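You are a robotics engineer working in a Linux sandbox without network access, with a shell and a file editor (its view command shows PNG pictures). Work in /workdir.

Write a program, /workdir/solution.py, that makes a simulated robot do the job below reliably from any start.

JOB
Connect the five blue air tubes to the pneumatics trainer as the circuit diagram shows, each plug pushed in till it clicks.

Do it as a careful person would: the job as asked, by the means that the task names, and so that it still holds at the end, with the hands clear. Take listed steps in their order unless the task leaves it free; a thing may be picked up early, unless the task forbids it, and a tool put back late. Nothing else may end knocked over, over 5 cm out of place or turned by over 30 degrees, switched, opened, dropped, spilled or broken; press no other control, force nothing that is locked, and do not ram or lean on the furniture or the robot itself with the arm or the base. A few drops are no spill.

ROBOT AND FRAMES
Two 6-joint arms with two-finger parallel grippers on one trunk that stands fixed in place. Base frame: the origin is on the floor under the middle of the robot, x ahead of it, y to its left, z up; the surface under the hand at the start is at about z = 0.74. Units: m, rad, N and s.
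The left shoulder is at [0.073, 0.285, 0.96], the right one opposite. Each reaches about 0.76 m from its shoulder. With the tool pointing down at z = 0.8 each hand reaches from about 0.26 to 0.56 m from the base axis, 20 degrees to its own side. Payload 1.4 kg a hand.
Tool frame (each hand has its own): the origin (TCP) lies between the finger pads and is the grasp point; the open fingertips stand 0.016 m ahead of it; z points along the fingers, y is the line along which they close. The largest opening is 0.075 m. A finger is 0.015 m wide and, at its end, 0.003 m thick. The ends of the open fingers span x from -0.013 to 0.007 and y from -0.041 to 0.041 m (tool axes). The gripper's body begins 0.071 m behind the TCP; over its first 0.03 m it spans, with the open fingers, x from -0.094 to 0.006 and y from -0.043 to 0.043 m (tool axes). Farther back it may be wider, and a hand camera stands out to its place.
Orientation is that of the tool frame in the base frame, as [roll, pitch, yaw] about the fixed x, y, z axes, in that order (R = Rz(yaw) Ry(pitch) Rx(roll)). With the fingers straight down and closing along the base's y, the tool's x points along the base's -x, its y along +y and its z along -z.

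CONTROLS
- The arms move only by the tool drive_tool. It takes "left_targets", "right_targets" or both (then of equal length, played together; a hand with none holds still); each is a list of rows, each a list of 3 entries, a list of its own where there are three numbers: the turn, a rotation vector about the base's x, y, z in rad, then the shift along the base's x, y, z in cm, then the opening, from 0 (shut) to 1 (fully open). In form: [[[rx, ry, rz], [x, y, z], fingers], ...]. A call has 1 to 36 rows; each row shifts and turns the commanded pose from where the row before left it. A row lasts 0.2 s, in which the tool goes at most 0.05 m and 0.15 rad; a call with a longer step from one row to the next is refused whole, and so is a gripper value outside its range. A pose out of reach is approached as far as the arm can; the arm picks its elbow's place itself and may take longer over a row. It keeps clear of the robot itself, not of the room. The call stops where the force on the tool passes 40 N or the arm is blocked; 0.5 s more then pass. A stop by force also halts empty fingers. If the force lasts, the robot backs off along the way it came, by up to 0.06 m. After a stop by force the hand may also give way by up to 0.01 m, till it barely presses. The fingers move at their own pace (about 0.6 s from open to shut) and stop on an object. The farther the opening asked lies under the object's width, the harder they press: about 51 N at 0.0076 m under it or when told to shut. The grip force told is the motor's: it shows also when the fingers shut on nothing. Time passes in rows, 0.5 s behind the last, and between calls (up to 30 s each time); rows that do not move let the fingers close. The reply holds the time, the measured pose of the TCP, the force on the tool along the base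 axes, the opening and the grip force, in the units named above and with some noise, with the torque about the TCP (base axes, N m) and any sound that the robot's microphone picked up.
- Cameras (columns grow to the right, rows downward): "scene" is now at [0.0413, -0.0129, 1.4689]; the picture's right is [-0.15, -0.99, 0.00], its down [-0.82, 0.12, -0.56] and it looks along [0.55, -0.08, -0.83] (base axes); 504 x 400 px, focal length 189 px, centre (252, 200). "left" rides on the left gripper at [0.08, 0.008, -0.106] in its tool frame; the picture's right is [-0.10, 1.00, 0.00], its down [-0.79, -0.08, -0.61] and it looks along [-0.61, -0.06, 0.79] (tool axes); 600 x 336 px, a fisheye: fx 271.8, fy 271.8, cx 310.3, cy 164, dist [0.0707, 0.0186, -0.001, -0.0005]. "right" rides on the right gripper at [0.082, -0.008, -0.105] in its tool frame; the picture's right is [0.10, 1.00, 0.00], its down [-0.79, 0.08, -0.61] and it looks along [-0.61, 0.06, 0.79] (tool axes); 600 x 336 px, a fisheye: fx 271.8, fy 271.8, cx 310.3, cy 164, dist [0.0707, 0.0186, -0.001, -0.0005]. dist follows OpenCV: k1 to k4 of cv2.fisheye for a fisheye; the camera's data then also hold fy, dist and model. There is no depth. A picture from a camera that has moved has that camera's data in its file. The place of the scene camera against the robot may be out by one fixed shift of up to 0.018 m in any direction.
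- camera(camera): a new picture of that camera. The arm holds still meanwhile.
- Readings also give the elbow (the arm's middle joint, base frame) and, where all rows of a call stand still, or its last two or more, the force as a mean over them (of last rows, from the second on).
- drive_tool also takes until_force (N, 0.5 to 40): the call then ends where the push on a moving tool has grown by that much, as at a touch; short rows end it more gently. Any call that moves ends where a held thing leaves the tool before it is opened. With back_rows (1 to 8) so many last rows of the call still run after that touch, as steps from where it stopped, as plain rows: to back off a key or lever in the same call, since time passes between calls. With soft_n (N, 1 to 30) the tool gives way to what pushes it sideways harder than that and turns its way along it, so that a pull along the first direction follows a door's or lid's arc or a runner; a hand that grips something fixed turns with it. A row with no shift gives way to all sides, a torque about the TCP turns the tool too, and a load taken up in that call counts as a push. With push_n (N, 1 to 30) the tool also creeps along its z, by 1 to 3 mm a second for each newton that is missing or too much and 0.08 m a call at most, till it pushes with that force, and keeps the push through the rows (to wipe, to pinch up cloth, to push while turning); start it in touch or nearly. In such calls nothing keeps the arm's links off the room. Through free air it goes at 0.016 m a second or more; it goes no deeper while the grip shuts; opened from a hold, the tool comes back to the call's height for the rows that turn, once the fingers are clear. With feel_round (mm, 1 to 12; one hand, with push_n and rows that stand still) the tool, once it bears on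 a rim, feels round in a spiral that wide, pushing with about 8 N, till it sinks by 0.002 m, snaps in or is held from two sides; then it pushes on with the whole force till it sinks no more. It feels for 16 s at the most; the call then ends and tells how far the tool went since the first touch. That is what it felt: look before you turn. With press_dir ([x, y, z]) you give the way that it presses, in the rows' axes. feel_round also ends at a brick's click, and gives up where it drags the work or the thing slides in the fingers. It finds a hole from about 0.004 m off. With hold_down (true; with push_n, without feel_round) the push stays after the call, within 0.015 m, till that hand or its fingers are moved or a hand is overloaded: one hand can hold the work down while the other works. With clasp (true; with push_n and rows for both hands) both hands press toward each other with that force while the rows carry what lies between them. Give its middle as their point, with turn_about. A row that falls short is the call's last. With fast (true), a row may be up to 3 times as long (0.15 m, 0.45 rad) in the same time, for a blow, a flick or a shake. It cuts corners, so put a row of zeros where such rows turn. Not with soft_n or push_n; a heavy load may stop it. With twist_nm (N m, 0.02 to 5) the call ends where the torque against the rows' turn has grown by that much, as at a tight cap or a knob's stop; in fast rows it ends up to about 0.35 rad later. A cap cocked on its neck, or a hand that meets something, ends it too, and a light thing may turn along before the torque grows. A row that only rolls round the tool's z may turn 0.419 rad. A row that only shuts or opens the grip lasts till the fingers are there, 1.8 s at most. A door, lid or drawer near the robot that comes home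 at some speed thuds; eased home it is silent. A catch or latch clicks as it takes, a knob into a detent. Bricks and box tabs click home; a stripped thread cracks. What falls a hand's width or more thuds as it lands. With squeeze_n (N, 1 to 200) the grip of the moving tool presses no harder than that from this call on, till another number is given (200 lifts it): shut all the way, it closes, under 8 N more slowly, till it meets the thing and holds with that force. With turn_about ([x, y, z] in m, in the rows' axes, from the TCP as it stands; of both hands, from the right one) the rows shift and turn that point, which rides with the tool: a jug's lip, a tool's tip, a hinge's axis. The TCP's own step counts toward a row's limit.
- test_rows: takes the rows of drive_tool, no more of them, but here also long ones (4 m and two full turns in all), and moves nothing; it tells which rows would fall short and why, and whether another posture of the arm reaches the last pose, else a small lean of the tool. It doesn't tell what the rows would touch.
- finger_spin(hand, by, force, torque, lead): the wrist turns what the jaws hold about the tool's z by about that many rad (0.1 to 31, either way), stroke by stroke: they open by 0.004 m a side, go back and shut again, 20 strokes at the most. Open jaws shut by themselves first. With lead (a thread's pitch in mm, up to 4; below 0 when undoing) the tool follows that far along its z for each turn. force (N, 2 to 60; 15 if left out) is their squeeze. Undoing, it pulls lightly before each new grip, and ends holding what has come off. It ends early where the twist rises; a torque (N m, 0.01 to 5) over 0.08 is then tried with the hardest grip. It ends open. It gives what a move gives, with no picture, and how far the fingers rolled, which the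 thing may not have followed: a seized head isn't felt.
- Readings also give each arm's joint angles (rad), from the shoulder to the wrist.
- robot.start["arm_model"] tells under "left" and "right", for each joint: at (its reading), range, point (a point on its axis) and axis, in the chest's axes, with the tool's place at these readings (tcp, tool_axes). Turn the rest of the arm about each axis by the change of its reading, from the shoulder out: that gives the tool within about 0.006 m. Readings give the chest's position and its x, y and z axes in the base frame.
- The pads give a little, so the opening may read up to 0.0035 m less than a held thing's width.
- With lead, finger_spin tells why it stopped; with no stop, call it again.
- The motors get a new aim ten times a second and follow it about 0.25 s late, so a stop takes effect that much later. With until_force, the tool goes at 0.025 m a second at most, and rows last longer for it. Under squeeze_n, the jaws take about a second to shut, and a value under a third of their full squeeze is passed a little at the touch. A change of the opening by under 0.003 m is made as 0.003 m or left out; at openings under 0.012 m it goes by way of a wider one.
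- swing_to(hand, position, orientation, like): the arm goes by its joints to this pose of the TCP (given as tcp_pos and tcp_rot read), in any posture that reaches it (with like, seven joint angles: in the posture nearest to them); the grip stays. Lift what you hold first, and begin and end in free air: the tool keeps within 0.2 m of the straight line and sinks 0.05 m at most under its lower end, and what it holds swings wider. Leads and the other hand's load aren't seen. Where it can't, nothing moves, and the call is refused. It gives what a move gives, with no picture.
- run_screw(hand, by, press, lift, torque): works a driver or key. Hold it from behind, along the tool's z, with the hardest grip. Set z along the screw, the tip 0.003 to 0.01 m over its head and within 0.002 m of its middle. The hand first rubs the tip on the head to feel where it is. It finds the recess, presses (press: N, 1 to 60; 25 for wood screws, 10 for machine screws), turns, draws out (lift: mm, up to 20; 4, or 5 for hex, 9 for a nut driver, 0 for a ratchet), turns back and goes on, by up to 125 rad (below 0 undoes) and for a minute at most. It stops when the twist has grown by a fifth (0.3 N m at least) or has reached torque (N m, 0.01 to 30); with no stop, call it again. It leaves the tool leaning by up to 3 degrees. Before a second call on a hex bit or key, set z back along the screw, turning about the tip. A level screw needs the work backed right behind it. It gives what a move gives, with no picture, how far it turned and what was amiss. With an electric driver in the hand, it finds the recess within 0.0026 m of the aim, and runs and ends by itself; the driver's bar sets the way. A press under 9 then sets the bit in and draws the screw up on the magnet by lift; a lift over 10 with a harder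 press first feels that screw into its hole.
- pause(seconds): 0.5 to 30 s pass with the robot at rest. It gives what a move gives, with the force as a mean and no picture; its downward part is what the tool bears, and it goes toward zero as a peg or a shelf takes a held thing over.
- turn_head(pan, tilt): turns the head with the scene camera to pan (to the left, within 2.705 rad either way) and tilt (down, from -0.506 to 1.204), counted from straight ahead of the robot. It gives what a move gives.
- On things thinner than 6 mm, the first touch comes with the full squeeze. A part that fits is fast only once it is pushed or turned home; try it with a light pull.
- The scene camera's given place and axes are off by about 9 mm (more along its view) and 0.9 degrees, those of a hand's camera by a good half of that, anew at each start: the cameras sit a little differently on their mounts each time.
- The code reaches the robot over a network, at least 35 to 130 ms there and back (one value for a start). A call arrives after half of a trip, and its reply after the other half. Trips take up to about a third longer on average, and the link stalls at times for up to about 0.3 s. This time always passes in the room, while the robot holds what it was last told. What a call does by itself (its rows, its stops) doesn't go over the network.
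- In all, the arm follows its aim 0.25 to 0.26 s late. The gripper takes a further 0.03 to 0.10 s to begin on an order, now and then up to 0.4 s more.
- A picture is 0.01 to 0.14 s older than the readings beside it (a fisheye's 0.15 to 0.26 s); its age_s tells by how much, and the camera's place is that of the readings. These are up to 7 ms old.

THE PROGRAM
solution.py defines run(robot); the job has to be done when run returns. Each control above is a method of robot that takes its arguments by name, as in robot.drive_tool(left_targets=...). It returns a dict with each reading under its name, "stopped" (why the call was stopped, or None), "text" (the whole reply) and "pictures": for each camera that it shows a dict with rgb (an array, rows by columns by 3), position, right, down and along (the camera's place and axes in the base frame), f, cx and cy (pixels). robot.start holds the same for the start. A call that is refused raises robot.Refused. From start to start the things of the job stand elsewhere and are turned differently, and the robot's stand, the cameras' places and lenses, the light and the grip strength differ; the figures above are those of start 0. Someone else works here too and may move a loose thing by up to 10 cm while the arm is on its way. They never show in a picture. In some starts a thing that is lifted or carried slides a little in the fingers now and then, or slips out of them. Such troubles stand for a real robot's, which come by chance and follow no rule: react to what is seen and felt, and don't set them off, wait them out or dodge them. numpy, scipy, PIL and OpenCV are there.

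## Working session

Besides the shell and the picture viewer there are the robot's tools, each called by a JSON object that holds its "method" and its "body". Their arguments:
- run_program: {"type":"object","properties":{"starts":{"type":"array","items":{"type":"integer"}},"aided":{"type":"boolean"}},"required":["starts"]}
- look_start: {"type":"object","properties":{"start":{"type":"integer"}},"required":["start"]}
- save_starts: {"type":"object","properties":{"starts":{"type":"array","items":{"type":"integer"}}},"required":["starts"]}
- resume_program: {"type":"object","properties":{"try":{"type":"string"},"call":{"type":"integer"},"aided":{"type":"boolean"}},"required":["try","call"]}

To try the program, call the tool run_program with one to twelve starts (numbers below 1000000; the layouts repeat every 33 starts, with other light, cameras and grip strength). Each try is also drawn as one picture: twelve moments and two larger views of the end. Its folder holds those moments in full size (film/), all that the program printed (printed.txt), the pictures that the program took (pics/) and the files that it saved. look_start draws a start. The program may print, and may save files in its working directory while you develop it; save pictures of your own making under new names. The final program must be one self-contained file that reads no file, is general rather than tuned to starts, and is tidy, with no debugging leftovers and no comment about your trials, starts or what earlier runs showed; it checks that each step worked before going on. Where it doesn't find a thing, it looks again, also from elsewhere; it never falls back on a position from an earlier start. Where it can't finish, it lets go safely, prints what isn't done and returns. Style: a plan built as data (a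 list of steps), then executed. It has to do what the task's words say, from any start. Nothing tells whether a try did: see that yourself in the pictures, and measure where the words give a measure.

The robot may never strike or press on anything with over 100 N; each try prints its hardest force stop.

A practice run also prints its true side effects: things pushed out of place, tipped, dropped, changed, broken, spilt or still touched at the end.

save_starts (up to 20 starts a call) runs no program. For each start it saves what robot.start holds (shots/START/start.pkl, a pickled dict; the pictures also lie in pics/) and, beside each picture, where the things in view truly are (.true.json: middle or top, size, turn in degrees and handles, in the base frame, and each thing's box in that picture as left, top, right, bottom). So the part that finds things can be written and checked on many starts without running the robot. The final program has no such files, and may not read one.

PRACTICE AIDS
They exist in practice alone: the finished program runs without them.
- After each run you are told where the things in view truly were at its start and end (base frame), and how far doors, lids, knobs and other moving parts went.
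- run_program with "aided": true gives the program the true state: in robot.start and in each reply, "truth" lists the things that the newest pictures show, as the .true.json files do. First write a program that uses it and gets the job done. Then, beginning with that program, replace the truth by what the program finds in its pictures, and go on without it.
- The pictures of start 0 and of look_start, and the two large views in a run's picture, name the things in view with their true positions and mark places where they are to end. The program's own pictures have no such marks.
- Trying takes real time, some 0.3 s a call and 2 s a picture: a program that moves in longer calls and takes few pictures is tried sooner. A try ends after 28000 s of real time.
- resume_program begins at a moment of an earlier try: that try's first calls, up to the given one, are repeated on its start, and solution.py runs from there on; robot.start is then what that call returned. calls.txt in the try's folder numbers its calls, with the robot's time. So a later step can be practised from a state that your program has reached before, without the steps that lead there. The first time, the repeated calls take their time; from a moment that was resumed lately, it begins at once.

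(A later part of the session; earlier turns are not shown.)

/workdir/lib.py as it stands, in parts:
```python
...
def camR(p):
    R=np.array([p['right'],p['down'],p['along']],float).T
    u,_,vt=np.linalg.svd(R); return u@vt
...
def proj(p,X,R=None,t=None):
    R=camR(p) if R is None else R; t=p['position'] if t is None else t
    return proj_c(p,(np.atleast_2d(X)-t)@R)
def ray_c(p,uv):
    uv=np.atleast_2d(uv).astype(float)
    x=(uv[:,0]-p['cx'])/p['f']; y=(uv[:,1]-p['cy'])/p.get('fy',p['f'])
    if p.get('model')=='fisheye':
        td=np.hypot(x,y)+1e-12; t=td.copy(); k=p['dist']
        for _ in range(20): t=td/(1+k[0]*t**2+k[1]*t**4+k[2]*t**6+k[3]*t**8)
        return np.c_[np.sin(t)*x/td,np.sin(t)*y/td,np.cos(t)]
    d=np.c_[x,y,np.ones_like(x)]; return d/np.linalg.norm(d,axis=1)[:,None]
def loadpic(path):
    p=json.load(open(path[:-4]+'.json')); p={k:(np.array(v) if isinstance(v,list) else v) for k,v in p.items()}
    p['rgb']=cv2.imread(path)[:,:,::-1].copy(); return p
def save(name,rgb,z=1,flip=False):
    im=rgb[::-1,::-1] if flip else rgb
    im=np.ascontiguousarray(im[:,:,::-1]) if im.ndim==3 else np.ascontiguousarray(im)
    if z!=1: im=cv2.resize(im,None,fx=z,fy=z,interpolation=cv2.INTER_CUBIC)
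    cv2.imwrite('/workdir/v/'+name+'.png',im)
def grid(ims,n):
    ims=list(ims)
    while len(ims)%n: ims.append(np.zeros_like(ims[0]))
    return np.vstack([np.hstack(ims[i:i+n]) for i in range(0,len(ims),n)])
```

View /workdir/v/a.png

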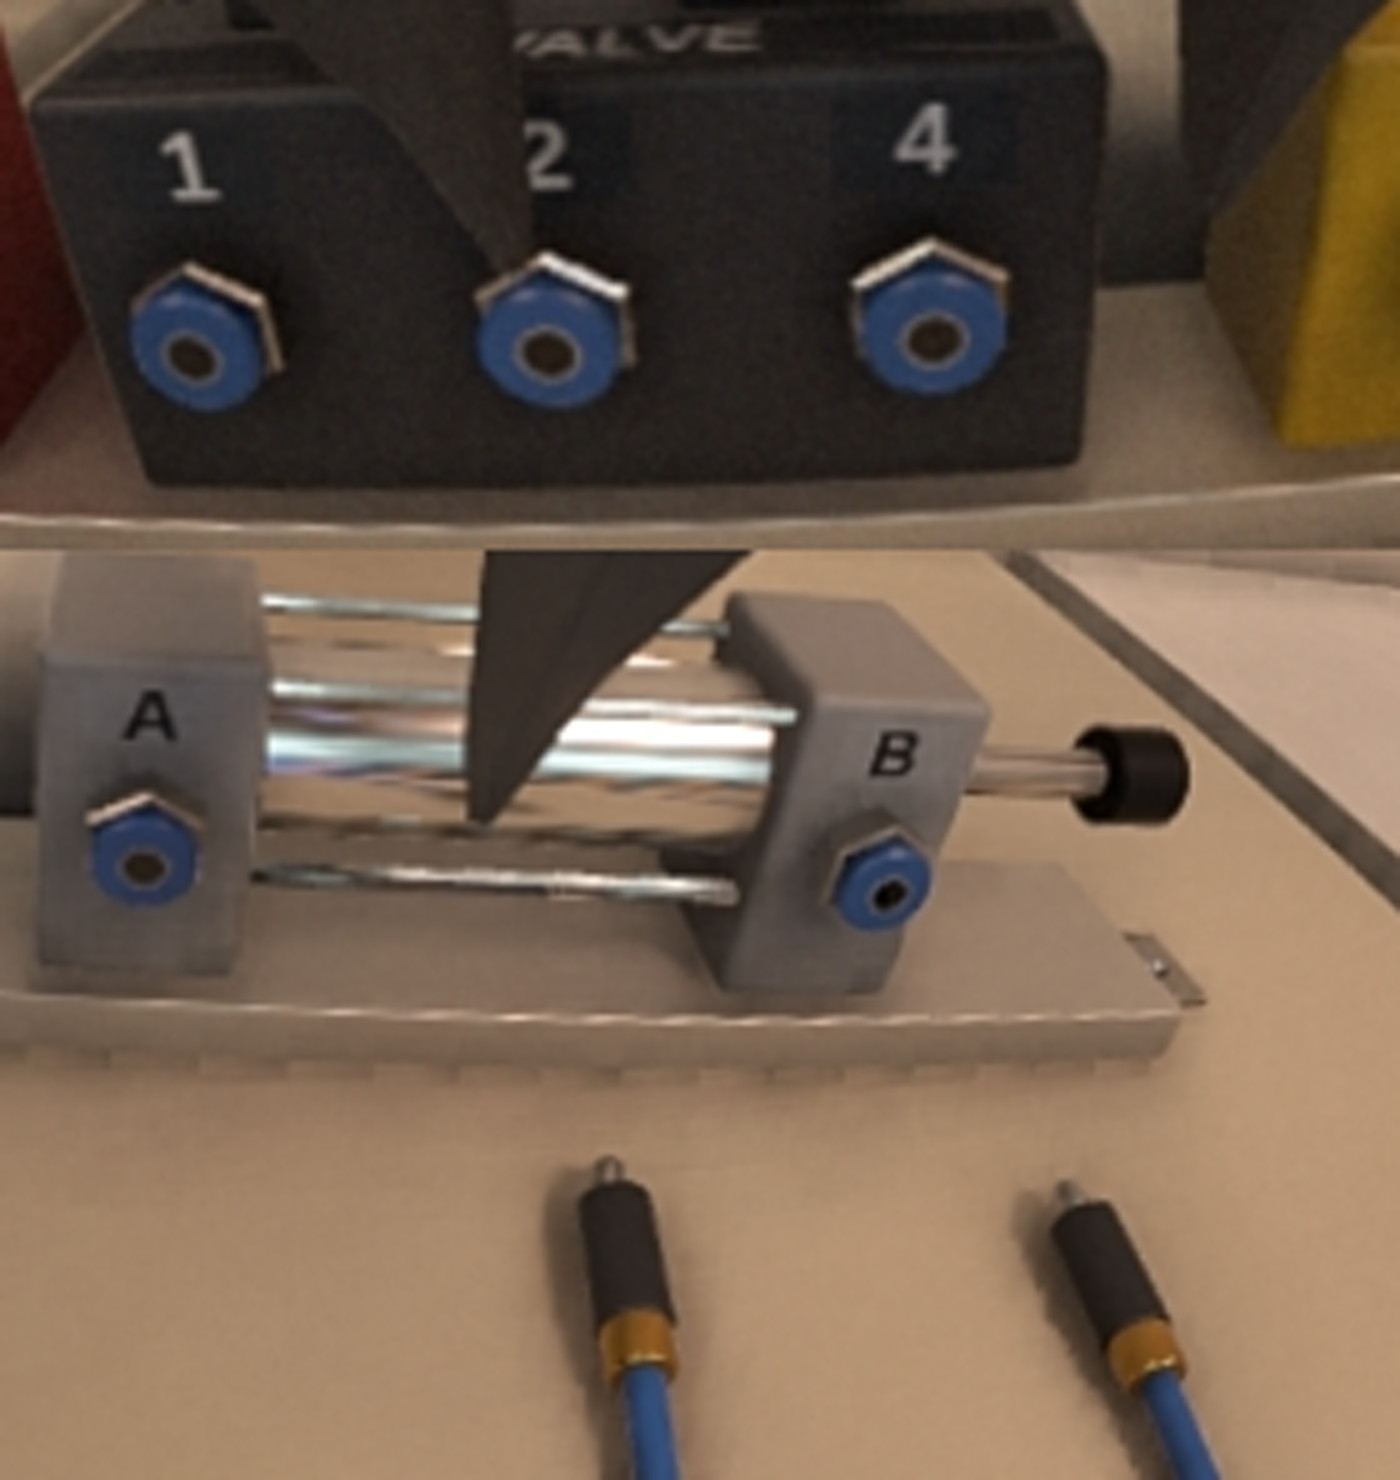

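```bash
cd /workdir; cat > t1.py <<'E'
from lib import *
def blue(rgb):
    f=cv2.GaussianBlur(rgb.astype(np.float32),(0,0),0.7)
    return (f[...,2]-f[...,0])/(f.sum(2)+30)
def ports(p):
    b=blue(p['rgb']); m=(b>0.10).astype(np.uint8)
    cs,h=cv2.findContours(m,cv2.RETR_CCOMP,cv2.CHAIN_APPROX_NONE); out=[]
    for i,c in enumerate(cs):
        if h[0,i,3]>=0:
            par=cs[h[0,i,3]]
            if 30<cv2.contourArea(par)<1200 and cv2.contourArea(c)>3:
                mk=np.zeros_like(m); cv2.drawContours(mk,[c],-1,1,-1)
                w=mk*np.clip(0.15-b,0,0.12); ys,xs=np.nonzero(mk)
                out.append([(w[ys,xs]*xs).sum()/w.sum(),(w[ys,xs]*ys).sum()/w.sum(),cv2.contourArea(par)])
    return sorted(out,key=lambda a:-a[0])
for f in sorted(glob.glob('runs/006_start1/pics/0*_[lr]*.png'))[2:]:
    p=loadpic(f); P=np.array(ports(p)); d=ray_c(p,P[:,:2])@camR(p).T
    X=p['position']+d*((0.775-p['position'][2])/d[:,2])[:,None]
    print(f[-13:],p['position'],' '.join(f'({u[0]:.1f},{u[1]:.1f}|{x[0]:.3f},{x[1]:.3f})' for u,x in zip(P,X)))
E
python3 t1.py
```

```text
/004_left.png [0.2739 0.0996 0.9619] (435.4,59.1|0.505,0.227) (395.2,57.8|0.501,0.180) (352.2,58.2|0.498,0.134) (179.0,72.1|0.484,-0.052) (144.8,77.3|0.481,-0.095)
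/006_left.png [0.3329 0.2479 0.9003] (395.2,112.8|0.502,0.306) (290.4,117.0|0.498,0.225) (232.3,120.8|0.495,0.180) (179.5,125.3|0.493,0.135) (74.2,136.9|0.486,0.019)
/009_left.png [0.3691 0.2473 0.8745] (416.3,114.4|0.505,0.307) (282.1,119.5|0.500,0.223) (209.0,124.5|0.497,0.177) (146.1,130.3|0.494,0.131)
/011_left.png [0.3682 0.15   0.8748] (441.1,113.7|0.506,0.226) (369.8,114.6|0.503,0.179) (292.7,117.4|0.500,0.131) (177.7,125.3|0.495,0.057) (120.6,130.7|0.492,0.011)
/013_left.png [0.3677 0.1013 0.8895] (429.6,85.9|0.503,0.225) (373.8,94.1|0.500,0.178) (307.5,105.6|0.498,0.131) (190.2,130.1|0.494,0.056) (122.2,147.0|0.491,0.009)
018_right.png [ 0.3321 -0.1725  0.9029] (441.2,133.1|0.504,-0.050) (390.2,128.4|0.506,-0.096) (300.6,121.8|0.509,-0.170) (151.5,116.3|0.514,-0.299)
020_right.png [ 0.3766 -0.1714  0.8706] (479.0,140.4|0.503,-0.053) (415.3,133.8|0.504,-0.100) (295.6,124.1|0.507,-0.174) (106.5,116.8|0.512,-0.305)
022_right.png [ 0.3755 -0.1328  0.8856] (498.3,165.2|0.500,-0.045) (428.2,144.3|0.501,-0.093) (312.6,113.4|0.503,-0.167)
```

```bash
cd /workdir; cat > head.py <<'E'
import numpy as np, pickle
from scipy.spatial.transform import Rotation as Ro
def R_of(rpy): return Ro.from_euler('xyz',rpy).as_matrix()
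def tool(tilt,yaw=0,roll=0):
    return (Ro.from_euler('z',yaw)*Ro.from_euler('x',roll)*Ro.from_euler('y',-tilt)).as_matrix()@np.diag([-1,1,-1.])
class B:
    def __init__(s,robot):
        s.robot=robot; s.r=robot.start; s.log=[]
        s.cmd={h:[np.array(robot.start[h+'_tcp_pos']),R_of(robot.start[h+'_tcp_rot']),1.0 if robot.start[h+'_opening']>0.07 else 0.0] for h in('left','right')}
    def go(s,opts={},step=0.03,still=0,quiet=False,**t):
        n=1;d={};cmd=s.cmd
        for h,a in t.items():
            p,R=a[:2]
            if p is None: p=cmd[h][0]
            if R is None: R=cmd[h][1]
            if len(a)>2: cmd[h][2]=a[2]
            dp=np.array(p)-cmd[h][0]; dr=Ro.from_matrix(R@cmd[h][1].T).as_rotvec()
            d[h]=(dp,dr); n=max(n,int(np.ceil(max(np.linalg.norm(dp)/step,np.linalg.norm(dr)/0.1))))
            cmd[h][0]=np.array(p,float);cmd[h][1]=R
        r=s.robot.drive_tool(**{h+'_targets':[[list(dr/n),list(dp/n*100),cmd[h][2]]]*n+[[[0,0,0],[0,0,0],cmd[h][2]]]*still for h,(dp,dr) in d.items()},**opts)
        s.r=r
        for h in t:
            if not quiet or r['stopped']: print(r['clock'],h,'pos',r[h+'_tcp_pos'],'err',np.round(np.array(r[h+'_tcp_pos'])-cmd[h][0],4),np.round(Ro.from_matrix(R_of(r[h+'_tcp_rot'])@cmd[h][1].T).as_rotvec(),3),'F',r[h+'_ft_force'],'op',r[h+'_opening'],r[h+'_grip_force'],r['stopped'],[l for l in r['text'].split('\n') if not l.startswith(('left','right','clock','chest','head'))])
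            if r['stopped']: cmd[h][0]=np.array(r[h+'_tcp_pos']);cmd[h][1]=R_of(r[h+'_tcp_rot'])
        return r
    def cam(s,c):
        r=s.robot.camera(camera=c); s.log.append(dict(cam=c,pic=r['pictures'][c],truth=r.get('truth'),read={k:v for k,v in s.r.items() if k not in('pictures','truth','text')})); return r
    def dump(s): pickle.dump(s.log,open('log.pkl','wb'))
E
cat > body.py <<'E'
def run(robot):
    b=B(robot)
    d=[t for t in robot.start['truth'] if t['name']=='circuit diagram'][0]
    x,y=d['centre'][:2]; x-=0.15; y-=0.036
    b.go(left=([0.27,0.42,1.0],tool(0)),right=([0.27,-0.42,1.0],tool(0)))
    b.cam('scene')
    rng=np.random.default_rng(0)
    for h,sg in(('left',1),('right',-1)):
        b.go(**{h:([0.33,sg*0.3,0.95],tool(0.4))},quiet=True)
        for i in range(24):
            z=rng.choice([0.80,0.80,0.86,0.95])
            p=[x-rng.uniform(0.06,0.2),y+sg*rng.uniform(-0.12,0.33),z]
            yaw=rng.uniform(-0.35,0.35)
            tl=rng.uniform(0.25,0.5) if z<0.85 else rng.uniform(0.3,0.8)
            b.go(**{h:(p,tool(tl,yaw),float(rng.choice([0.0,1.0,0.16])))},still=2,quiet=True)
            b.cam(h)
        b.go(**{h:([0.27,sg*0.42,1.0],tool(0))},quiet=True)
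    b.dump()
E
cat head.py body.py > solution.py
```

```text
(no output)
```

{"method": "run_program", "body": {"starts": [1,28], "aided": true}}

```text
start 1: the program ran to its end; ended at 144 s after 102 calls; force stops 0; side effects: none; picture: runs/007_start1/film.png
truly, at the start (base frame, m): blue air tube middle [0.287, 0.289, 0.744]; tube plug middle [0.39, 0.338, 0.746], turned -87.0 degrees; tube plug middle [0.395, 0.254, 0.746], turned -87.0 degrees; blue air tube middle [0.278, 0.154, 0.744]; tube plug middle [0.377, 0.211, 0.746], turned -82.0 degrees; tube plug middle [0.389, 0.128, 0.746], turned -82.0 degrees; blue air tube middle [0.293, -0.016, 0.744]; tube plug middle [0.401, 0.023, 0.746], turned -92.0 degrees; tube plug middle [0.398, -0.061, 0.746], turned -92.0 degrees; blue air tube middle [0.245, -0.122, 0.743]; tube plug middle [0.358, -0.101, 0.746], turned -101.0 degrees; tube plug middle [0.342, -0.184, 0.746], turned -101.0 degrees; blue air tube middle [0.337, -0.275, 0.744]; tube plug middle [0.447, -0.244, 0.746], turned -96.0 degrees; tube plug middle [0.439, -0.327, 0.746], turned -96.0 degrees; circuit diagram middle [0.653, 0.039, 0.873], turned -88.0 degrees
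truly, at the end (base frame, m): blue air tube middle [0.287, 0.289, 0.744]; tube plug middle [0.39, 0.338, 0.746], turned -87.0 degrees; tube plug middle [0.395, 0.254, 0.746], turned -87.0 degrees; blue air tube middle [0.278, 0.154, 0.744]; tube plug middle [0.377, 0.211, 0.746], turned -82.0 degrees; tube plug middle [0.389, 0.128, 0.746], turned -82.0 degrees; blue air tube middle [0.293, -0.016, 0.744]; tube plug middle [0.401, 0.023, 0.746], turned -92.0 degrees; tube plug middle [0.398, -0.061, 0.746], turned -92.0 degrees; blue air tube middle [0.245, -0.122, 0.743]; tube plug middle [0.358, -0.101, 0.746], turned -101.0 degrees; tube plug middle [0.342, -0.184, 0.746], turned -101.0 degrees; blue air tube middle [0.337, -0.275, 0.744]; tube plug middle [0.447, -0.244, 0.746], turned -96.0 degrees; tube plug middle [0.439, -0.327, 0.746], turned -96.0 degrees
2.6 left pos [0.2686, 0.4199, 1.0019] err [-0.0014 -0.0001  0.0019] [ 0.013  0.009 -0.   ] F [-1.7, -1.9, -2.0] op 0.0749 0.1 None []
2.6 right pos [0.2679, -0.4201, 0.9988] err [-0.0021 -0.0001 -0.0012] [-0.006  0.007 -0.001] F [-1.6, 1.4, -1.8] op 0.0749 0.1 None []

start 28: the program ran to its end; ended at 142 s after 102 calls; force stops 0; side effects: none; picture: runs/007_start28/film.png
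truly, at the start (base frame, m): blue air tube middle [0.365, 0.293, 0.744]; tube plug middle [0.462, 0.353, 0.746], turned -80.0 degrees; tube plug middle [0.477, 0.271, 0.746], turned -80.0 degrees; blue air tube middle [0.359, 0.164, 0.744]; tube plug middle [0.47, 0.187, 0.746], turned -98.0 degrees; tube plug middle [0.46, 0.122, 0.746], turned -90.0 degrees; blue air tube middle [0.399, 0.053, 0.744]; tube plug middle [0.514, 0.045, 0.746], turned -115.0 degrees; tube plug middle [0.475, -0.03, 0.746], turned -115.0 degrees; blue air tube middle [0.366, -0.074, 0.744]; tube plug middle [0.479, -0.086, 0.746], turned -118.0 degrees; tube plug middle [0.44, -0.161, 0.746], turned -118.0 degrees; blue air tube middle [0.41, -0.269, 0.744]; tube plug middle [0.524, -0.26, 0.746], turned -107.0 degrees; tube plug middle [0.499, -0.34, 0.746], turned -107.0 degrees; circuit diagram middle [0.705, 0.045, 0.873], turned -89.0 degrees
truly, at the end (base frame, m): blue air tube middle [0.365, 0.293, 0.744]; tube plug middle [0.462, 0.353, 0.746], turned -80.0 degrees; tube plug middle [0.477, 0.271, 0.746], turned -80.0 degrees; blue air tube middle [0.359, 0.164, 0.744]; tube plug middle [0.47, 0.187, 0.746], turned -98.0 degrees; tube plug middle [0.46, 0.122, 0.746], turned -90.0 degrees; blue air tube middle [0.399, 0.053, 0.744]; tube plug middle [0.514, 0.045, 0.746], turned -115.0 degrees; tube plug middle [0.475, -0.03, 0.746], turned -115.0 degrees; blue air tube middle [0.366, -0.074, 0.744]; tube plug middle [0.479, -0.086, 0.746], turned -118.0 degrees; tube plug middle [0.44, -0.161, 0.746], turned -118.0 degrees; blue air tube middle [0.41, -0.269, 0.744]; tube plug middle [0.524, -0.26, 0.746], turned -107.0 degrees; tube plug middle [0.499, -0.34, 0.746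], turned -107.0 degrees
2.6 left pos [0.2687, 0.42, 1.0002] err [-0.0013  0.      0.0002] [0.007 0.009 0.002] F [0.2, -0.8, -0.1] op 0.0749 0.1 None []
2.6 right pos [0.268, -0.421, 0.9992] err [-0.002  -0.001  -0.0008] [-0.012  0.005  0.002] F [-2.0, 0.9, -2.0] op 0.0749 0.1 None []
```

```bash
cd /workdir; python3 -c "
from lib import *
L=pickle.load(open('runs/007_start28/log.pkl','rb'))
save('a',grid([l['pic']['rgb'][::-1,::-1] for l in L[1:13]],3),0.85)
for l in L[1:13]: print(l['read']['left_tcp_pos'],l['read']['left_tcp_rot'],l['read']['left_opening'])
"
```

```text
[0.4584, -0.0919, 0.9518] [-3.131, 0.71, 2.815] 0.0749
[0.4106, 0.2171, 0.8586] [3.136, 0.762, -3.112] 0.0122
[0.4953, 0.2745, 0.8004] [3.136, 0.442, 2.82] 0.0122
[0.3744, 0.134, 0.9474] [3.141, 0.506, 3.002] 0.0
[0.4763, 0.1912, 0.8005] [3.137, 0.401, -3.044] 0.0
[0.3567, 0.33, 0.9493] [3.14, 0.627, -3.005] 0.0749
[0.4406, -0.0497, 0.9515] [-3.135, 0.562, -2.985] 0.0122
[0.4296, 0.288, 0.8021] [3.14, 0.347, -2.832] 0.0
[0.449, 0.1562, 0.8572] [-3.138, 0.487, 3.033] 0.0749
[0.4629, 0.1676, 0.8014] [-3.141, 0.461, 2.857] 0.0115
[0.4624, 0.2822, 0.8009] [3.133, 0.337, 2.831] 0.0115
[0.435, 0.2468, 0.8579] [-3.136, 0.328, 2.957] 0.0
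```

View /workdir/v/a.png

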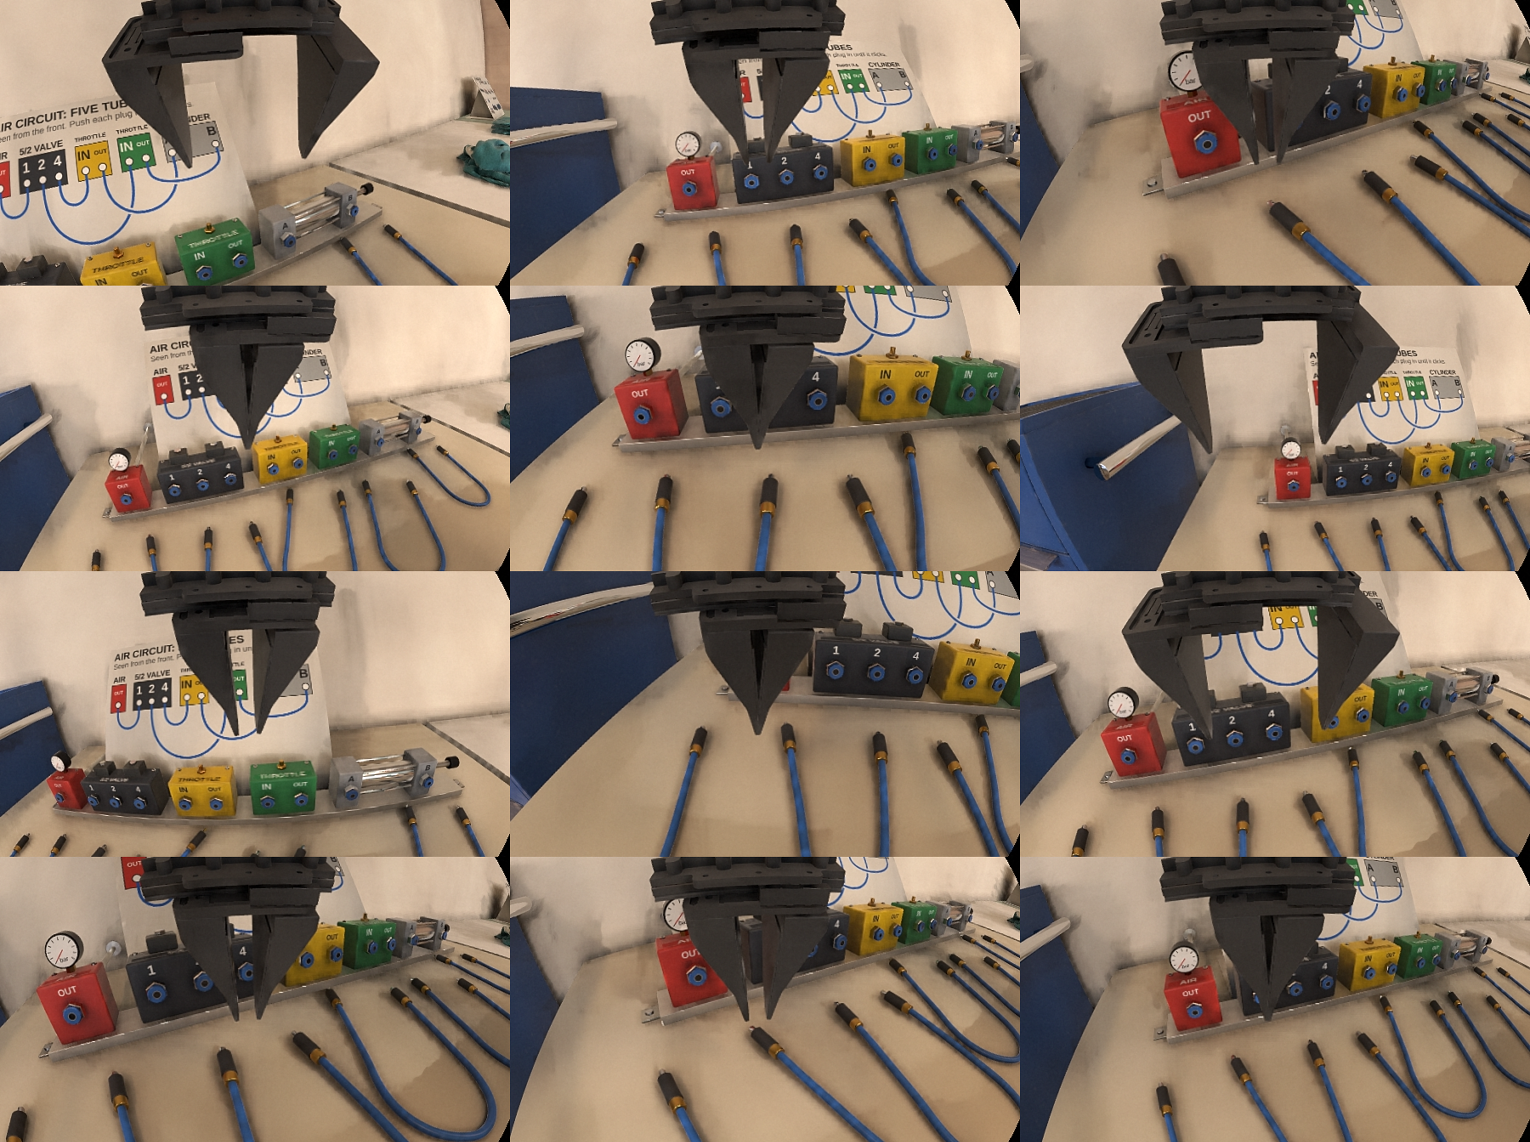

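```bash
cd /workdir; cat > ba.py <<'E'
from lib import *
def blue(rgb):
    f=cv2.GaussianBlur(rgb.astype(np.float32),(0,0),0.6)
    return (f[...,2]-f[...,0])/(f.sum(2)+30)
def det_ports(p):
    b=blue(p['rgb']); out=[]
    for th in (0.13,0.10,0.07,0.04):
        m=(b>th).astype(np.uint8)
        cs,h=cv2.findContours(m,cv2.RETR_CCOMP,cv2.CHAIN_APPROX_NONE)
        for i,c in enumerate(cs):
            if h[0,i,3]>=0:
                par=cs[h[0,i,3]]; A=cv2.contourArea(par); a=cv2.contourArea(c)
                if 40<A<1200 and 0.08*A<a<0.6*A and A>0.85*cv2.contourArea(cv2.convexHull(par)):
                    mk=np.zeros_like(m); cv2.drawContours(mk,[c],-1,1,-1)
                    w=mk*np.clip(th+0.03-b,0,0.1); ys,xs=np.nonzero(mk)
                    q=np.array([(w[ys,xs]*xs).sum()/w.sum(),(w[ys,xs]*ys).sum()/w.sum()])
                    if all(np.linalg.norm(q-o)>5 for o in out): out.append(q)
    return np.array(out).reshape(-1,2)
def det_dots(p):
    g=p['rgb'].astype(np.float32); g=cv2.GaussianBlur(g[...,2],(0,0),0.5); out=[]
    for th in (0.8,0.7,0.6):
      top=cv2.dilate(g,np.ones((15,15)))
      m=((g>th*top)&(top>90)).astype(np.uint8)
      n,lab,st,ce=cv2.connectedComponentsWithStats(m,connectivity=4)
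      for i in range(1,n):
        x,y,w,h,a=st[i]
        if 8<a<200 and x>3 and y>3 and x+w<596 and y+h<332:
            ys,xs=np.nonzero(lab==i); ev=np.linalg.eigvalsh(np.cov(xs,ys)+np.eye(2)/12)
            if ev[0]>0.4*ev[1] and a>0.93*4*np.pi*np.sqrt(ev[0]*ev[1]):
                if all(np.linalg.norm(ce[i]-o)>4 for o in out): out.append(ce[i])
    return np.array(out).reshape(-1,2)
def det_brass(p):
    f=cv2.GaussianBlur(p['rgb'].astype(np.float32),(0,0),0.6)
    m=(((f[...,0]-f[...,2])/(f[...,0]+f[...,2]+20)>0.45)&(f[...,1]>0.5*f[...,0])).astype(np.uint8)
    n,lab,st,ce=cv2.connectedComponentsWithStats(m)
    return np.array([ce[i] for i in range(1,n) if 12<st[i,4]<600]).reshape(-1,2)
if __name__=='__main__':
    L=pickle.load(open('runs/007_start28/log.pkl','rb'))
    rays=[]
    ims=[]
    for l in L[1:]:
        p=l['pic']; D=det_dots(p)
        for d in ray_c(p,D)@camR(p).T: rays.append((p['position'],d))
        im=p['rgb'].copy()
        for q,c in((D,(255,0,255)),(det_ports(p),(0,255,0)),(det_brass(p),(0,255,255))):
            for u in q: cv2.circle(im,tuple(np.round(u).astype(int)),7,c,1)
        ims.append(im[::-1,::-1])
    save('a',grid(ims[:4],2))
    O=np.array([r[0] for r in rays]);D=np.array([r[1] for r in rays])
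    best=[]
    for x in np.arange(0.6,0.8,0.005):
        X=O+D*((x-O[:,0])/D[:,0])[:,None]
        for z in np.arange(0.8,1,0.005): best.append(((abs(X[:,2]-z)<0.012).sum(),x,z))
    print(sorted(best)[-5:])
    _,x,z=max(best); X=O+D*((x-O[:,0])/D[:,0])[:,None]; print(np.round(np.sort(X[abs(X[:,2]-z)<0.012,1]),3))
E
python3 ba.py
```

```text
[(np.int64(109), np.float64(0.6900000000000001), np.float64(0.9050000000000001)), (np.int64(109), np.float64(0.7000000000000001), np.float64(0.9050000000000001)), (np.int64(109), np.float64(0.7050000000000001), np.float64(0.9000000000000001)), (np.int64(109), np.float64(0.7050000000000001), np.float64(0.9050000000000001)), (np.int64(109), np.float64(0.7150000000000001), np.float64(0.9000000000000001))]
[-0.145 -0.145 -0.144 -0.141 -0.139 -0.137 -0.134 -0.132 -0.132 -0.131
 -0.128 -0.124 -0.123 -0.071 -0.068 -0.068 -0.063 -0.061 -0.057 -0.055
 -0.053 -0.052 -0.05  -0.044 -0.04  -0.028 -0.024 -0.019 -0.018 -0.017
 -0.014 -0.012 -0.007 -0.005 -0.005 -0.004 -0.001  0.     0.001  0.002
  0.007  0.009  0.01   0.012  0.016  0.021  0.022  0.025  0.028  0.03
  0.042  0.051  0.052  0.052  0.053  0.054  0.059  0.059  0.061  0.066
  0.068  0.068  0.069  0.07   0.077  0.079  0.079  0.08   0.081  0.09
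  0.095  0.097  0.114  0.123  0.124  0.124  0.126  0.126  0.131  0.136
  0.142  0.144  0.147  0.151  0.152  0.153  0.153  0.155  0.157  0.157
  0.159  0.166  0.174  0.174  0.178  0.18   0.18   0.184  0.185  0.194
  0.205  0.223  0.227  0.232  0.232  0.233  0.237  0.247  0.258]
```

View /workdir/v/a.png

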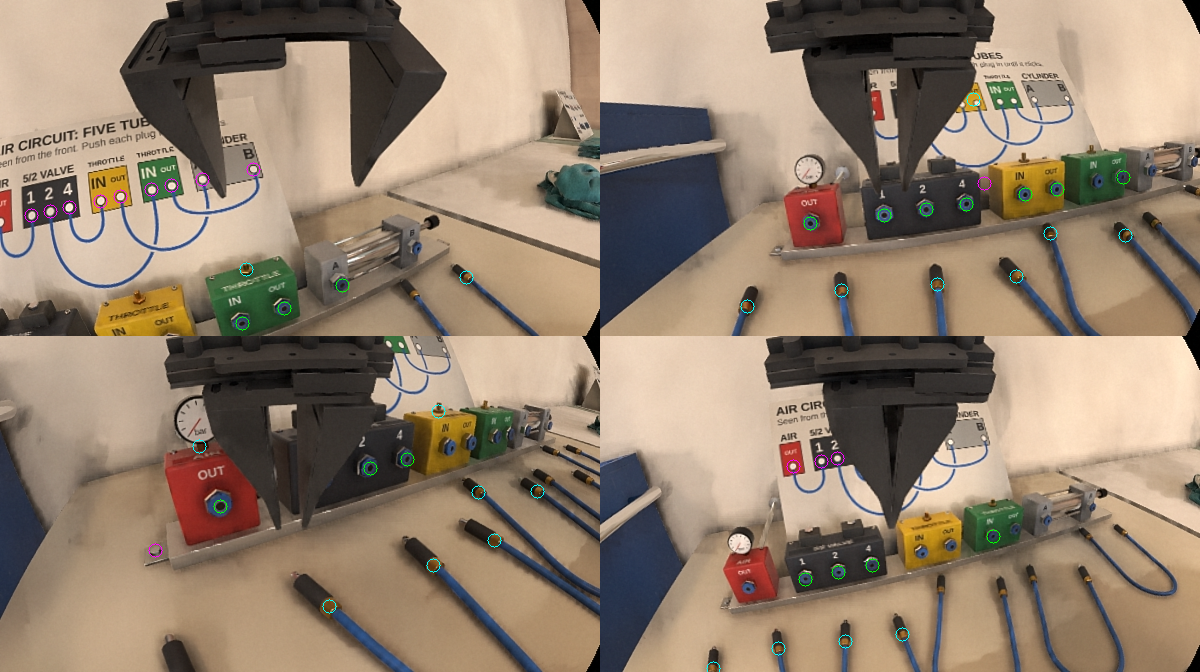

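```bash
cd /workdir; cat > ba2.py <<'E'
from ba import *
import sys
from scipy.sparse import lil_matrix
run=sys.argv[1]; st=int(run.split('start')[1])
L=pickle.load(open(run+'/log.pkl','rb'))[1:]
T={}
for c in ['scene','left','right']:
    for t in json.load(open(f'shots/{st}/pics/000_{c}.true.json'))['things']: T[(t['name'],tuple(t['centre']))]=t
dg=[t for k,t in T.items() if k[0]=='circuit diagram'][0]; pl=[t for k,t in T.items() if k[0]=='tube plug']
PC=np.array([t['centre'] for t in pl]); a=np.radians([t['yaw']+90 for t in pl]); PD=np.c_[np.cos(a),np.sin(a),0*a]
U=np.array([0,.08,.126,.172,.247,.293,.358,.404,.479,.609])
# g: x,y,yaw,z, U[1:], dotx,dotz,doty,dotscale, brass offset, brass dz
g=np.r_[dg['centre'][0]-0.15,dg['centre'][1]+0.265,np.radians(dg['yaw']+90),0.775,U[1:],0.15,0.903,-0.08,0.6,0.015,0.002]
def model(g):
    Rz=Ro.from_euler('z',g[2]).as_matrix(); u=np.r_[0,g[4:13]]
    P=np.c_[0*u,-u,0*u+g[3]]@Rz.T+[g[0],g[1],0]
    D=np.c_[0*u+g[13],g[15]-u*g[16],0*u+g[14]]@Rz.T+[g[0],g[1],0]
    return np.vstack([P,D,PC-g[17]*PD+[0,0,g[18]]])
dets=[[det_ports(l['pic']),det_dots(l['pic']),det_brass(l['pic'])] for l in L]
R0=[camR(l['pic']) for l in L]
def pose(i,x): return Ro.from_rotvec(x[:3]).as_matrix()@R0[i],L[i]['pic']['position']+x[3:]
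def assoc(i,x,M,tol):
    uv=proj(L[i]['pic'],M,*pose(i,x)); o=[]
    for k in range(3):
        for d in dets[i][k]:
            e=np.linalg.norm(uv[k*10:k*10+10]-d,axis=1); j=e.argmin()
            if e[j]<tol: o.append((k*10+j,*d,e[j]))
    return np.array(o).reshape(-1,4)
X=np.zeros((len(L),6)); M=model(g); rng=np.random.default_rng(0)
for i in range(len(L)):
    best=(-1,)
    for _ in range(600):
        x=np.r_[rng.normal(0,0.03,3),rng.normal(0,0.005,3)]; o=assoc(i,x,M,12); s=(1-(o[:,3]/12)**2).sum()
        if s>best[0]: best=(s,x)
    X[i]=best[1]
for tol in (12,8,5,3,2.5):
    M=model(g); O=[assoc(i,X[i],M,tol) for i in range(len(L))]
    def res(v):
        g=v[:19];X=v[19:].reshape(-1,6);M=model(g);r=[]
        for i,o in enumerate(O):
            j=o[:,0].astype(int); w=np.where(j<20,1/0.3,1/1.2)
            r.append(((proj(L[i]['pic'],M[j],*pose(i,X[i]))-o[:,1:3])*w[:,None]).ravel()); r.append(X[i]/np.r_[[0.05]*3,[0.015]*3])
        return np.concatenate(r)
    n=len(res(np.r_[g,X.ravel()])); S=lil_matrix((n,19+X.size)); S[:,:19]=1; k=0
    for i,o in enumerate(O): S[k:k+2*len(o)+6,19+6*i:25+6*i]=1; k+=2*len(o)+6
    s=least_squares(res,np.r_[g,X.ravel()],jac_sparsity=S,loss='soft_l1',x_scale='jac',max_nfev=30)
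    g=s.x[:19];X=s.x[19:].reshape(-1,6)
    print(tol,sum(len(o) for o in O),np.round(g,4))
M=model(g);O=[assoc(i,X[i],M,2.5) for i in range(len(L))]; A=np.vstack(O)
print([np.median(A[(A[:,0]//10)==k,3]) for k in range(3)], np.round(np.diff(np.r_[0,g[4:13]]),4))
for i,l in enumerate(L):
    h=l['cam']; R,t=pose(i,X[i]); tcp=np.array(l['read'][h+'_tcp_pos']); d=t+R@R0[i].T@(tcp-l['pic']['position'])-tcp
    if i%2==0: print(h,[int(((O[i][:,0]//10)==k).sum()) for k in range(3)],np.round(np.degrees(X[i,:3]),1),np.round(X[i,3:]*1000,1),'tcp',np.round(d*1000,1),l['read'][h+'_joint angles'])
pickle.dump((g,X,O,M),open(run+'/ba.pkl','wb'))
E
time python3 ba2.py runs/007_start28; python3 ba2.py runs/007_start1 | head -30
```

```text
12 549 [ 0.5436  0.3064 -0.0025  0.782   0.0811  0.1266  0.1722  0.2452  0.2905
  0.3607  0.4058  0.4763  0.5994  0.1601  0.8945 -0.0791  0.6036  0.0117
 -0.0019]
8 602 [ 0.5422  0.306  -0.0027  0.7829  0.0808  0.1263  0.1717  0.2446  0.2898
  0.3599  0.405   0.4754  0.5985  0.1598  0.8952 -0.079   0.603   0.0128
 -0.0011]
5 598 [ 5.418e-01  3.059e-01 -2.900e-03  7.833e-01  8.080e-02  1.262e-01
  1.716e-01  2.445e-01  2.897e-01  3.598e-01  4.048e-01  4.753e-01
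  5.983e-01  1.596e-01  8.959e-01 -7.900e-02  6.030e-01  1.310e-02
 -8.000e-04]
3 596 [ 5.418e-01  3.059e-01 -3.000e-03  7.833e-01  8.080e-02  1.262e-01
  1.716e-01  2.445e-01  2.896e-01  3.598e-01  4.048e-01  4.752e-01
  5.983e-01  1.596e-01  8.959e-01 -7.900e-02  6.030e-01  1.310e-02
 -8.000e-04]
2.5 591 [ 5.417e-01  3.059e-01 -3.200e-03  7.834e-01  8.080e-02  1.262e-01
  1.716e-01  2.445e-01  2.896e-01  3.597e-01  4.047e-01  4.751e-01
  5.982e-01  1.596e-01  8.960e-01 -7.900e-02  6.030e-01  1.320e-02
 -8.000e-04]
[np.float64(0.15216003262199185), np.float64(0.25922153392559566), np.float64(0.9154406776610231)] [0.0808 0.0454 0.0454 0.0729 0.0451 0.0701 0.045  0.0704 0.1231]
left [3, 9, 1] [ 3.5  0.6 -0.9] [-10.8  11.5  -1.3] tcp [-11.9  11.5  -5.5] [0.841, 0.723, 0.0, 1.058, 0.714, 1.887, 0.403]
left [3, 0, 5] [ 1.6  2.2 -1.6] [-10.3   9.3   8.1] tcp [-14.    8.2   2.9] [0.04, 0.59, 0.0, 1.82, 0.304, 1.457, -0.255]
left [7, 0, 7] [ 2.   2.2 -1.5] [-14.6   2.1   8.5] tcp [-17.1   1.6   4.3] [0.279, 0.602, 0.0, 1.787, 0.377, 1.721, 0.349]
left [7, 7, 3] [ 3.3  0.8 -1.2] [-13.6   2.6  -0.4] tcp [-14.1   2.7  -1.5] [0.826, 0.817, 0.0, 0.817, 1.164, 2.026, 0.899]
left [6, 2, 7] [ 2.4  1.6 -1.1] [-13.7   6.9   6.6] tcp [-15.6   7.2   2.5] [0.377, 0.382, 0.0, 1.901, 0.386, 1.693, 0.239]
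left [2, 0, 6] [ 1.5  2.  -1.6] [-10.1   8.7  10. ] tcp [-13.9   7.9   5.5] [0.038, 0.548, 0.0, 1.864, 0.4, 1.491, -0.257]
left [8, 4, 8] [ 3.   1.  -1.4] [-13.    5.4   1.5] tcp [-14.1   5.8  -0.5] [0.778, 1.087, 0.0, 0.653, 1.086, 1.894, 0.778]
left [6, 4, 5] [ 2.7  1.2 -1.5] [-15.1   2.9   3.1] tcp [-15.3   2.2   2.2] [0.723, 0.309, 0.0, 1.988, 0.546, 2.037, 0.967]
left [7, 7, 7] [ 2.6  1.5 -1.2] [-14.5   1.9   5.4] tcp [-15.6   2.1   3.1] [0.508, 0.281, 0.0, 1.648, 0.815, 1.885, 0.642]
left [4, 1, 3] [ 3.5  0.6 -1.1] [-13.1   3.2  -3.9] tcp [-12.8   1.9  -3.8] [1.101, 0.808, 0.0, 0.89, 1.229, 2.334, 1.265]
left [5, 0, 5] [ 1.5  1.8 -1.4] [-15.2   0.6   8.3] tcp [-16.9   0.1   5.7] [0.134, 0.579, 0.0, 1.812, 0.457, 1.703, 0.41]
left [1, 0, 2] [-1.9  0.6 -6. ] [  3.8  14.1 -13. ] tcp [ -2.3   1.5 -12.4] [0.187, 0.6, 0.0, 1.801, 0.304, 1.501, -0.141]
right [4, 0, 6] [-0.5 -0.5 -0.5] [ 2.5  3.1 -5.8] tcp [ 3.2  1.5 -4.9] [-0.016, 0.267, 0.0, 2.026, 0.422, 1.548, -0.049]
right [4, 1, 7] [-0.3 -0.3 -0.4] [ 3.1  2.  -5. ] tcp [ 3.6  1.  -4.4] [0.195, 0.131, 0.0, 1.836, 0.744, 1.639, 0.14]
right [4, 3, 3] [-0.4 -0.4 -0.5] [ 2.2  3.4 -4.7] tcp [ 2.5  1.8 -3.7] [0.155, 0.403, 0.0, 2.105, 0.307, 1.705, 0.372]
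right [8, 1, 7] [-0.1 -0.4 -0.5] [ 0.6  3.4 -5. ] tcp [ 1.2  2.3 -4.4] [0.81, 1.279, 0.0, 0.506, 1.112, 1.775, 0.675]
right [5, 0, 9] [-0.4  0.2 -0.5] [ 1.2  1.9 -2. ] tcp [ 1.4  0.6 -2.6] [0.522, 0.562, 0.0, 1.857, 0.281, 1.656, 0.175]
right [8, 0, 5] [ 0.2 -0.1  0.1] [ 1.4 -0.1 -2.1] tcp [ 1.5  0.3 -1.8] [0.948, 0.41, 0.0, 1.894, 0.49, 2.239, 1.047]
right [8, 3, 5] [-0.1 -0.1 -0.5] [ 1.3  2.3 -4.6] tcp [ 1.6  1.  -4.3] [0.819, 0.784, 0.0, 1.283, 0.534, 1.976, 0.585]
right [7, 9, 4] [ 0.1 -0.4 -0.8] [ 3.3  2.6 -3.4] tcp [ 3.   0.8 -2.5] [0.668, 0.326, 0.0, 2.066, 0.216, 2.19, 0.778]
right [4, 10, 0] [-0.  -0.4 -0.9] [ 2.9  2.1 -5.4] tcp [ 3.   0.2 -4.4] [0.368, 0.295, 0.0, 1.669, 0.674, 1.876, 0.496]
right [8, 2, 7] [-0.2 -0.4 -0.4] [ 0.6  6.1 -6.8] tcp [ 1.3  5.1 -6.2] [0.826, 1.332, 0.0, 0.365, 1.213, 1.761, 0.658]
right [6, 8, 0] [ 0.3 -0.2 -0.4] [ 3.9  2.7 -4.2] tcp [ 3.7  1.9 -3.8] [0.883, 1.108, 0.0, 0.319, 1.342, 2.227, 1.018]
right [4, 0, 9] [-0.4 -0.2 -0.3] [ 0.8  0.8 -3.7] tcp [ 1.2 -0.3 -3.5] [0.475, 0.611, 0.0, 1.787, 0.476, 1.628, 0.232]
12 556 [ 4.978e-01  3.065e-01  8.000e-04  7.811e-01  8.020e-02  1.257e-01
  1.713e-01  2.450e-01  2.902e-01  3.606e-01  4.056e-01  4.767e-01
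  6.010e-01  1.586e-01  8.950e-01 -8.440e-02  6.027e-01  8.000e-03
 -2.100e-03]
8 599 [ 0.4932  0.306  -0.0037  0.7806  0.0805  0.1258  0.1711  0.2441  0.2892
  0.3594  0.4044  0.475   0.5983  0.1591  0.8922 -0.0843  0.6024  0.0126
 -0.0029]
5 604 [ 0.4928  0.3059 -0.0036  0.7806  0.0805  0.1258  0.1711  0.244   0.2892
  0.3593  0.4043  0.4749  0.5983  0.1591  0.8923 -0.0843  0.6024  0.0129
 -0.0029]
3 593 [ 0.4931  0.306  -0.0037  0.7804  0.0806  0.1258  0.1712  0.2441  0.2892
  0.3594  0.4044  0.475   0.5984  0.1591  0.8921 -0.0844  0.6023  0.0127
 -0.003 ]
2.5 593 [ 0.4931  0.306  -0.0037  0.7804  0.0806  0.1258  0.1712  0.2441  0.2892
  0.3594  0.4045  0.475   0.5984  0.1591  0.8921 -0.0844  0.6023  0.0127
 -0.003 ]
[np.float64(0.14759839049564105), np.float64(0.35501250385171645), np.float64(0.8084185967990304)] [0.0806 0.0453 0.0453 0.0729 0.0451 0.0702 0.045  0.0706 0.1234]
left [2, 9, 1] [-1.5 -0.1  2.1] [-4.8 -5.2 -2.6] tcp [-3.  -1.4 -1.1] [0.934, 0.609, 0.0, 1.237, 0.682, 1.941, 0.48]
left [4, 0, 5] [-0.4 -0.4  2.6] [-5.4 -0.5  1.7] tcp [-3.1  4.1  2.7] [0.059, 0.424, 0.0, 2.086, 0.208, 1.464, -0.241]
left [7, 5, 4] [-0.8 -1.3  2.4] [-5.4 -4.1 -0. ] tcp [-4.1 -0.2  2.6] [0.333, 0.463, 0.0, 2.028, 0.284, 1.744, 0.405]
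left [5, 8, 1] [-1.4 -1.5  2.2] [-3.9 -9.  -4.5] tcp [-3.2 -5.5 -1.7] [0.916, 0.663, 0.0, 1.086, 1.093, 2.056, 0.991]
left [8, 5, 4] [-1.  -1.   2.7] [-5.6 -3.4  0.6] tcp [-3.7  1.2  3.1] [0.447, 0.23, 0.0, 2.108, 0.328, 1.724, 0.302]
left [3, 0, 6] [-0.  -0.8  2.8] [-5.9 -0.7  1.6] tcp [-3.2  4.3  3. ] [0.065, 0.394, 0.0, 2.122, 0.307, 1.499, -0.227]
left [8, 3, 4] [-1.2 -1.3  2.3] [-5.2 -6.3 -5.2] tcp [-3.8 -2.9 -2.5] [0.867, 0.897, 0.0, 1.012, 0.948, 1.923, 0.871]
left [7, 3, 8] [-1.7 -1.8  2.2] [-4.5 -6.2 -0.8] tcp [-4.1 -3.1  2.1] [0.846, 0.213, 0.0, 2.093, 0.595, 2.061, 1.103]
left [7, 8, 2] [-1.1 -1.5  2.5] [-3.7 -7.9  0.3] tcp [-3.  -3.7  3.2] [0.602, 0.134, 0.0, 1.822, 0.817, 1.923, 0.728]
left [7, 2, 2] [-2.2 -1.8  1.8] [ -4.3 -11.2  -7.4] tcp [-4.6 -7.8 -4.5] [1.204, 0.77, 0.0, 0.942, 1.321, 2.346, 1.414]
left [5, 5, 4] [-0.4 -1.3  2.6] [-3.9 -2.9  1. ] tcp [-3.4  1.4  3.3] [0.176, 0.419, 0.0, 2.068, 0.375, 1.717, 0.447]
left [6, 0, 3] [-0.6 -0.7  2.7] [-6.2 -0.3  0.5] tcp [-3.4  4.2  2.3] [0.237, 0.454, 0.0, 2.058, 0.19, 1.525, -0.093]
right [3, 1, 5] [ 1.   1.1 -1.9] [-5.3  8.6  1.8] tcp [-6.1  5.8 -0.3] [-0.037, 0.089, 0.0, 2.229, 0.391, 1.538, -0.072]
real	0m17.910s
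user	0m17.951s
sys	0m0.287s
```

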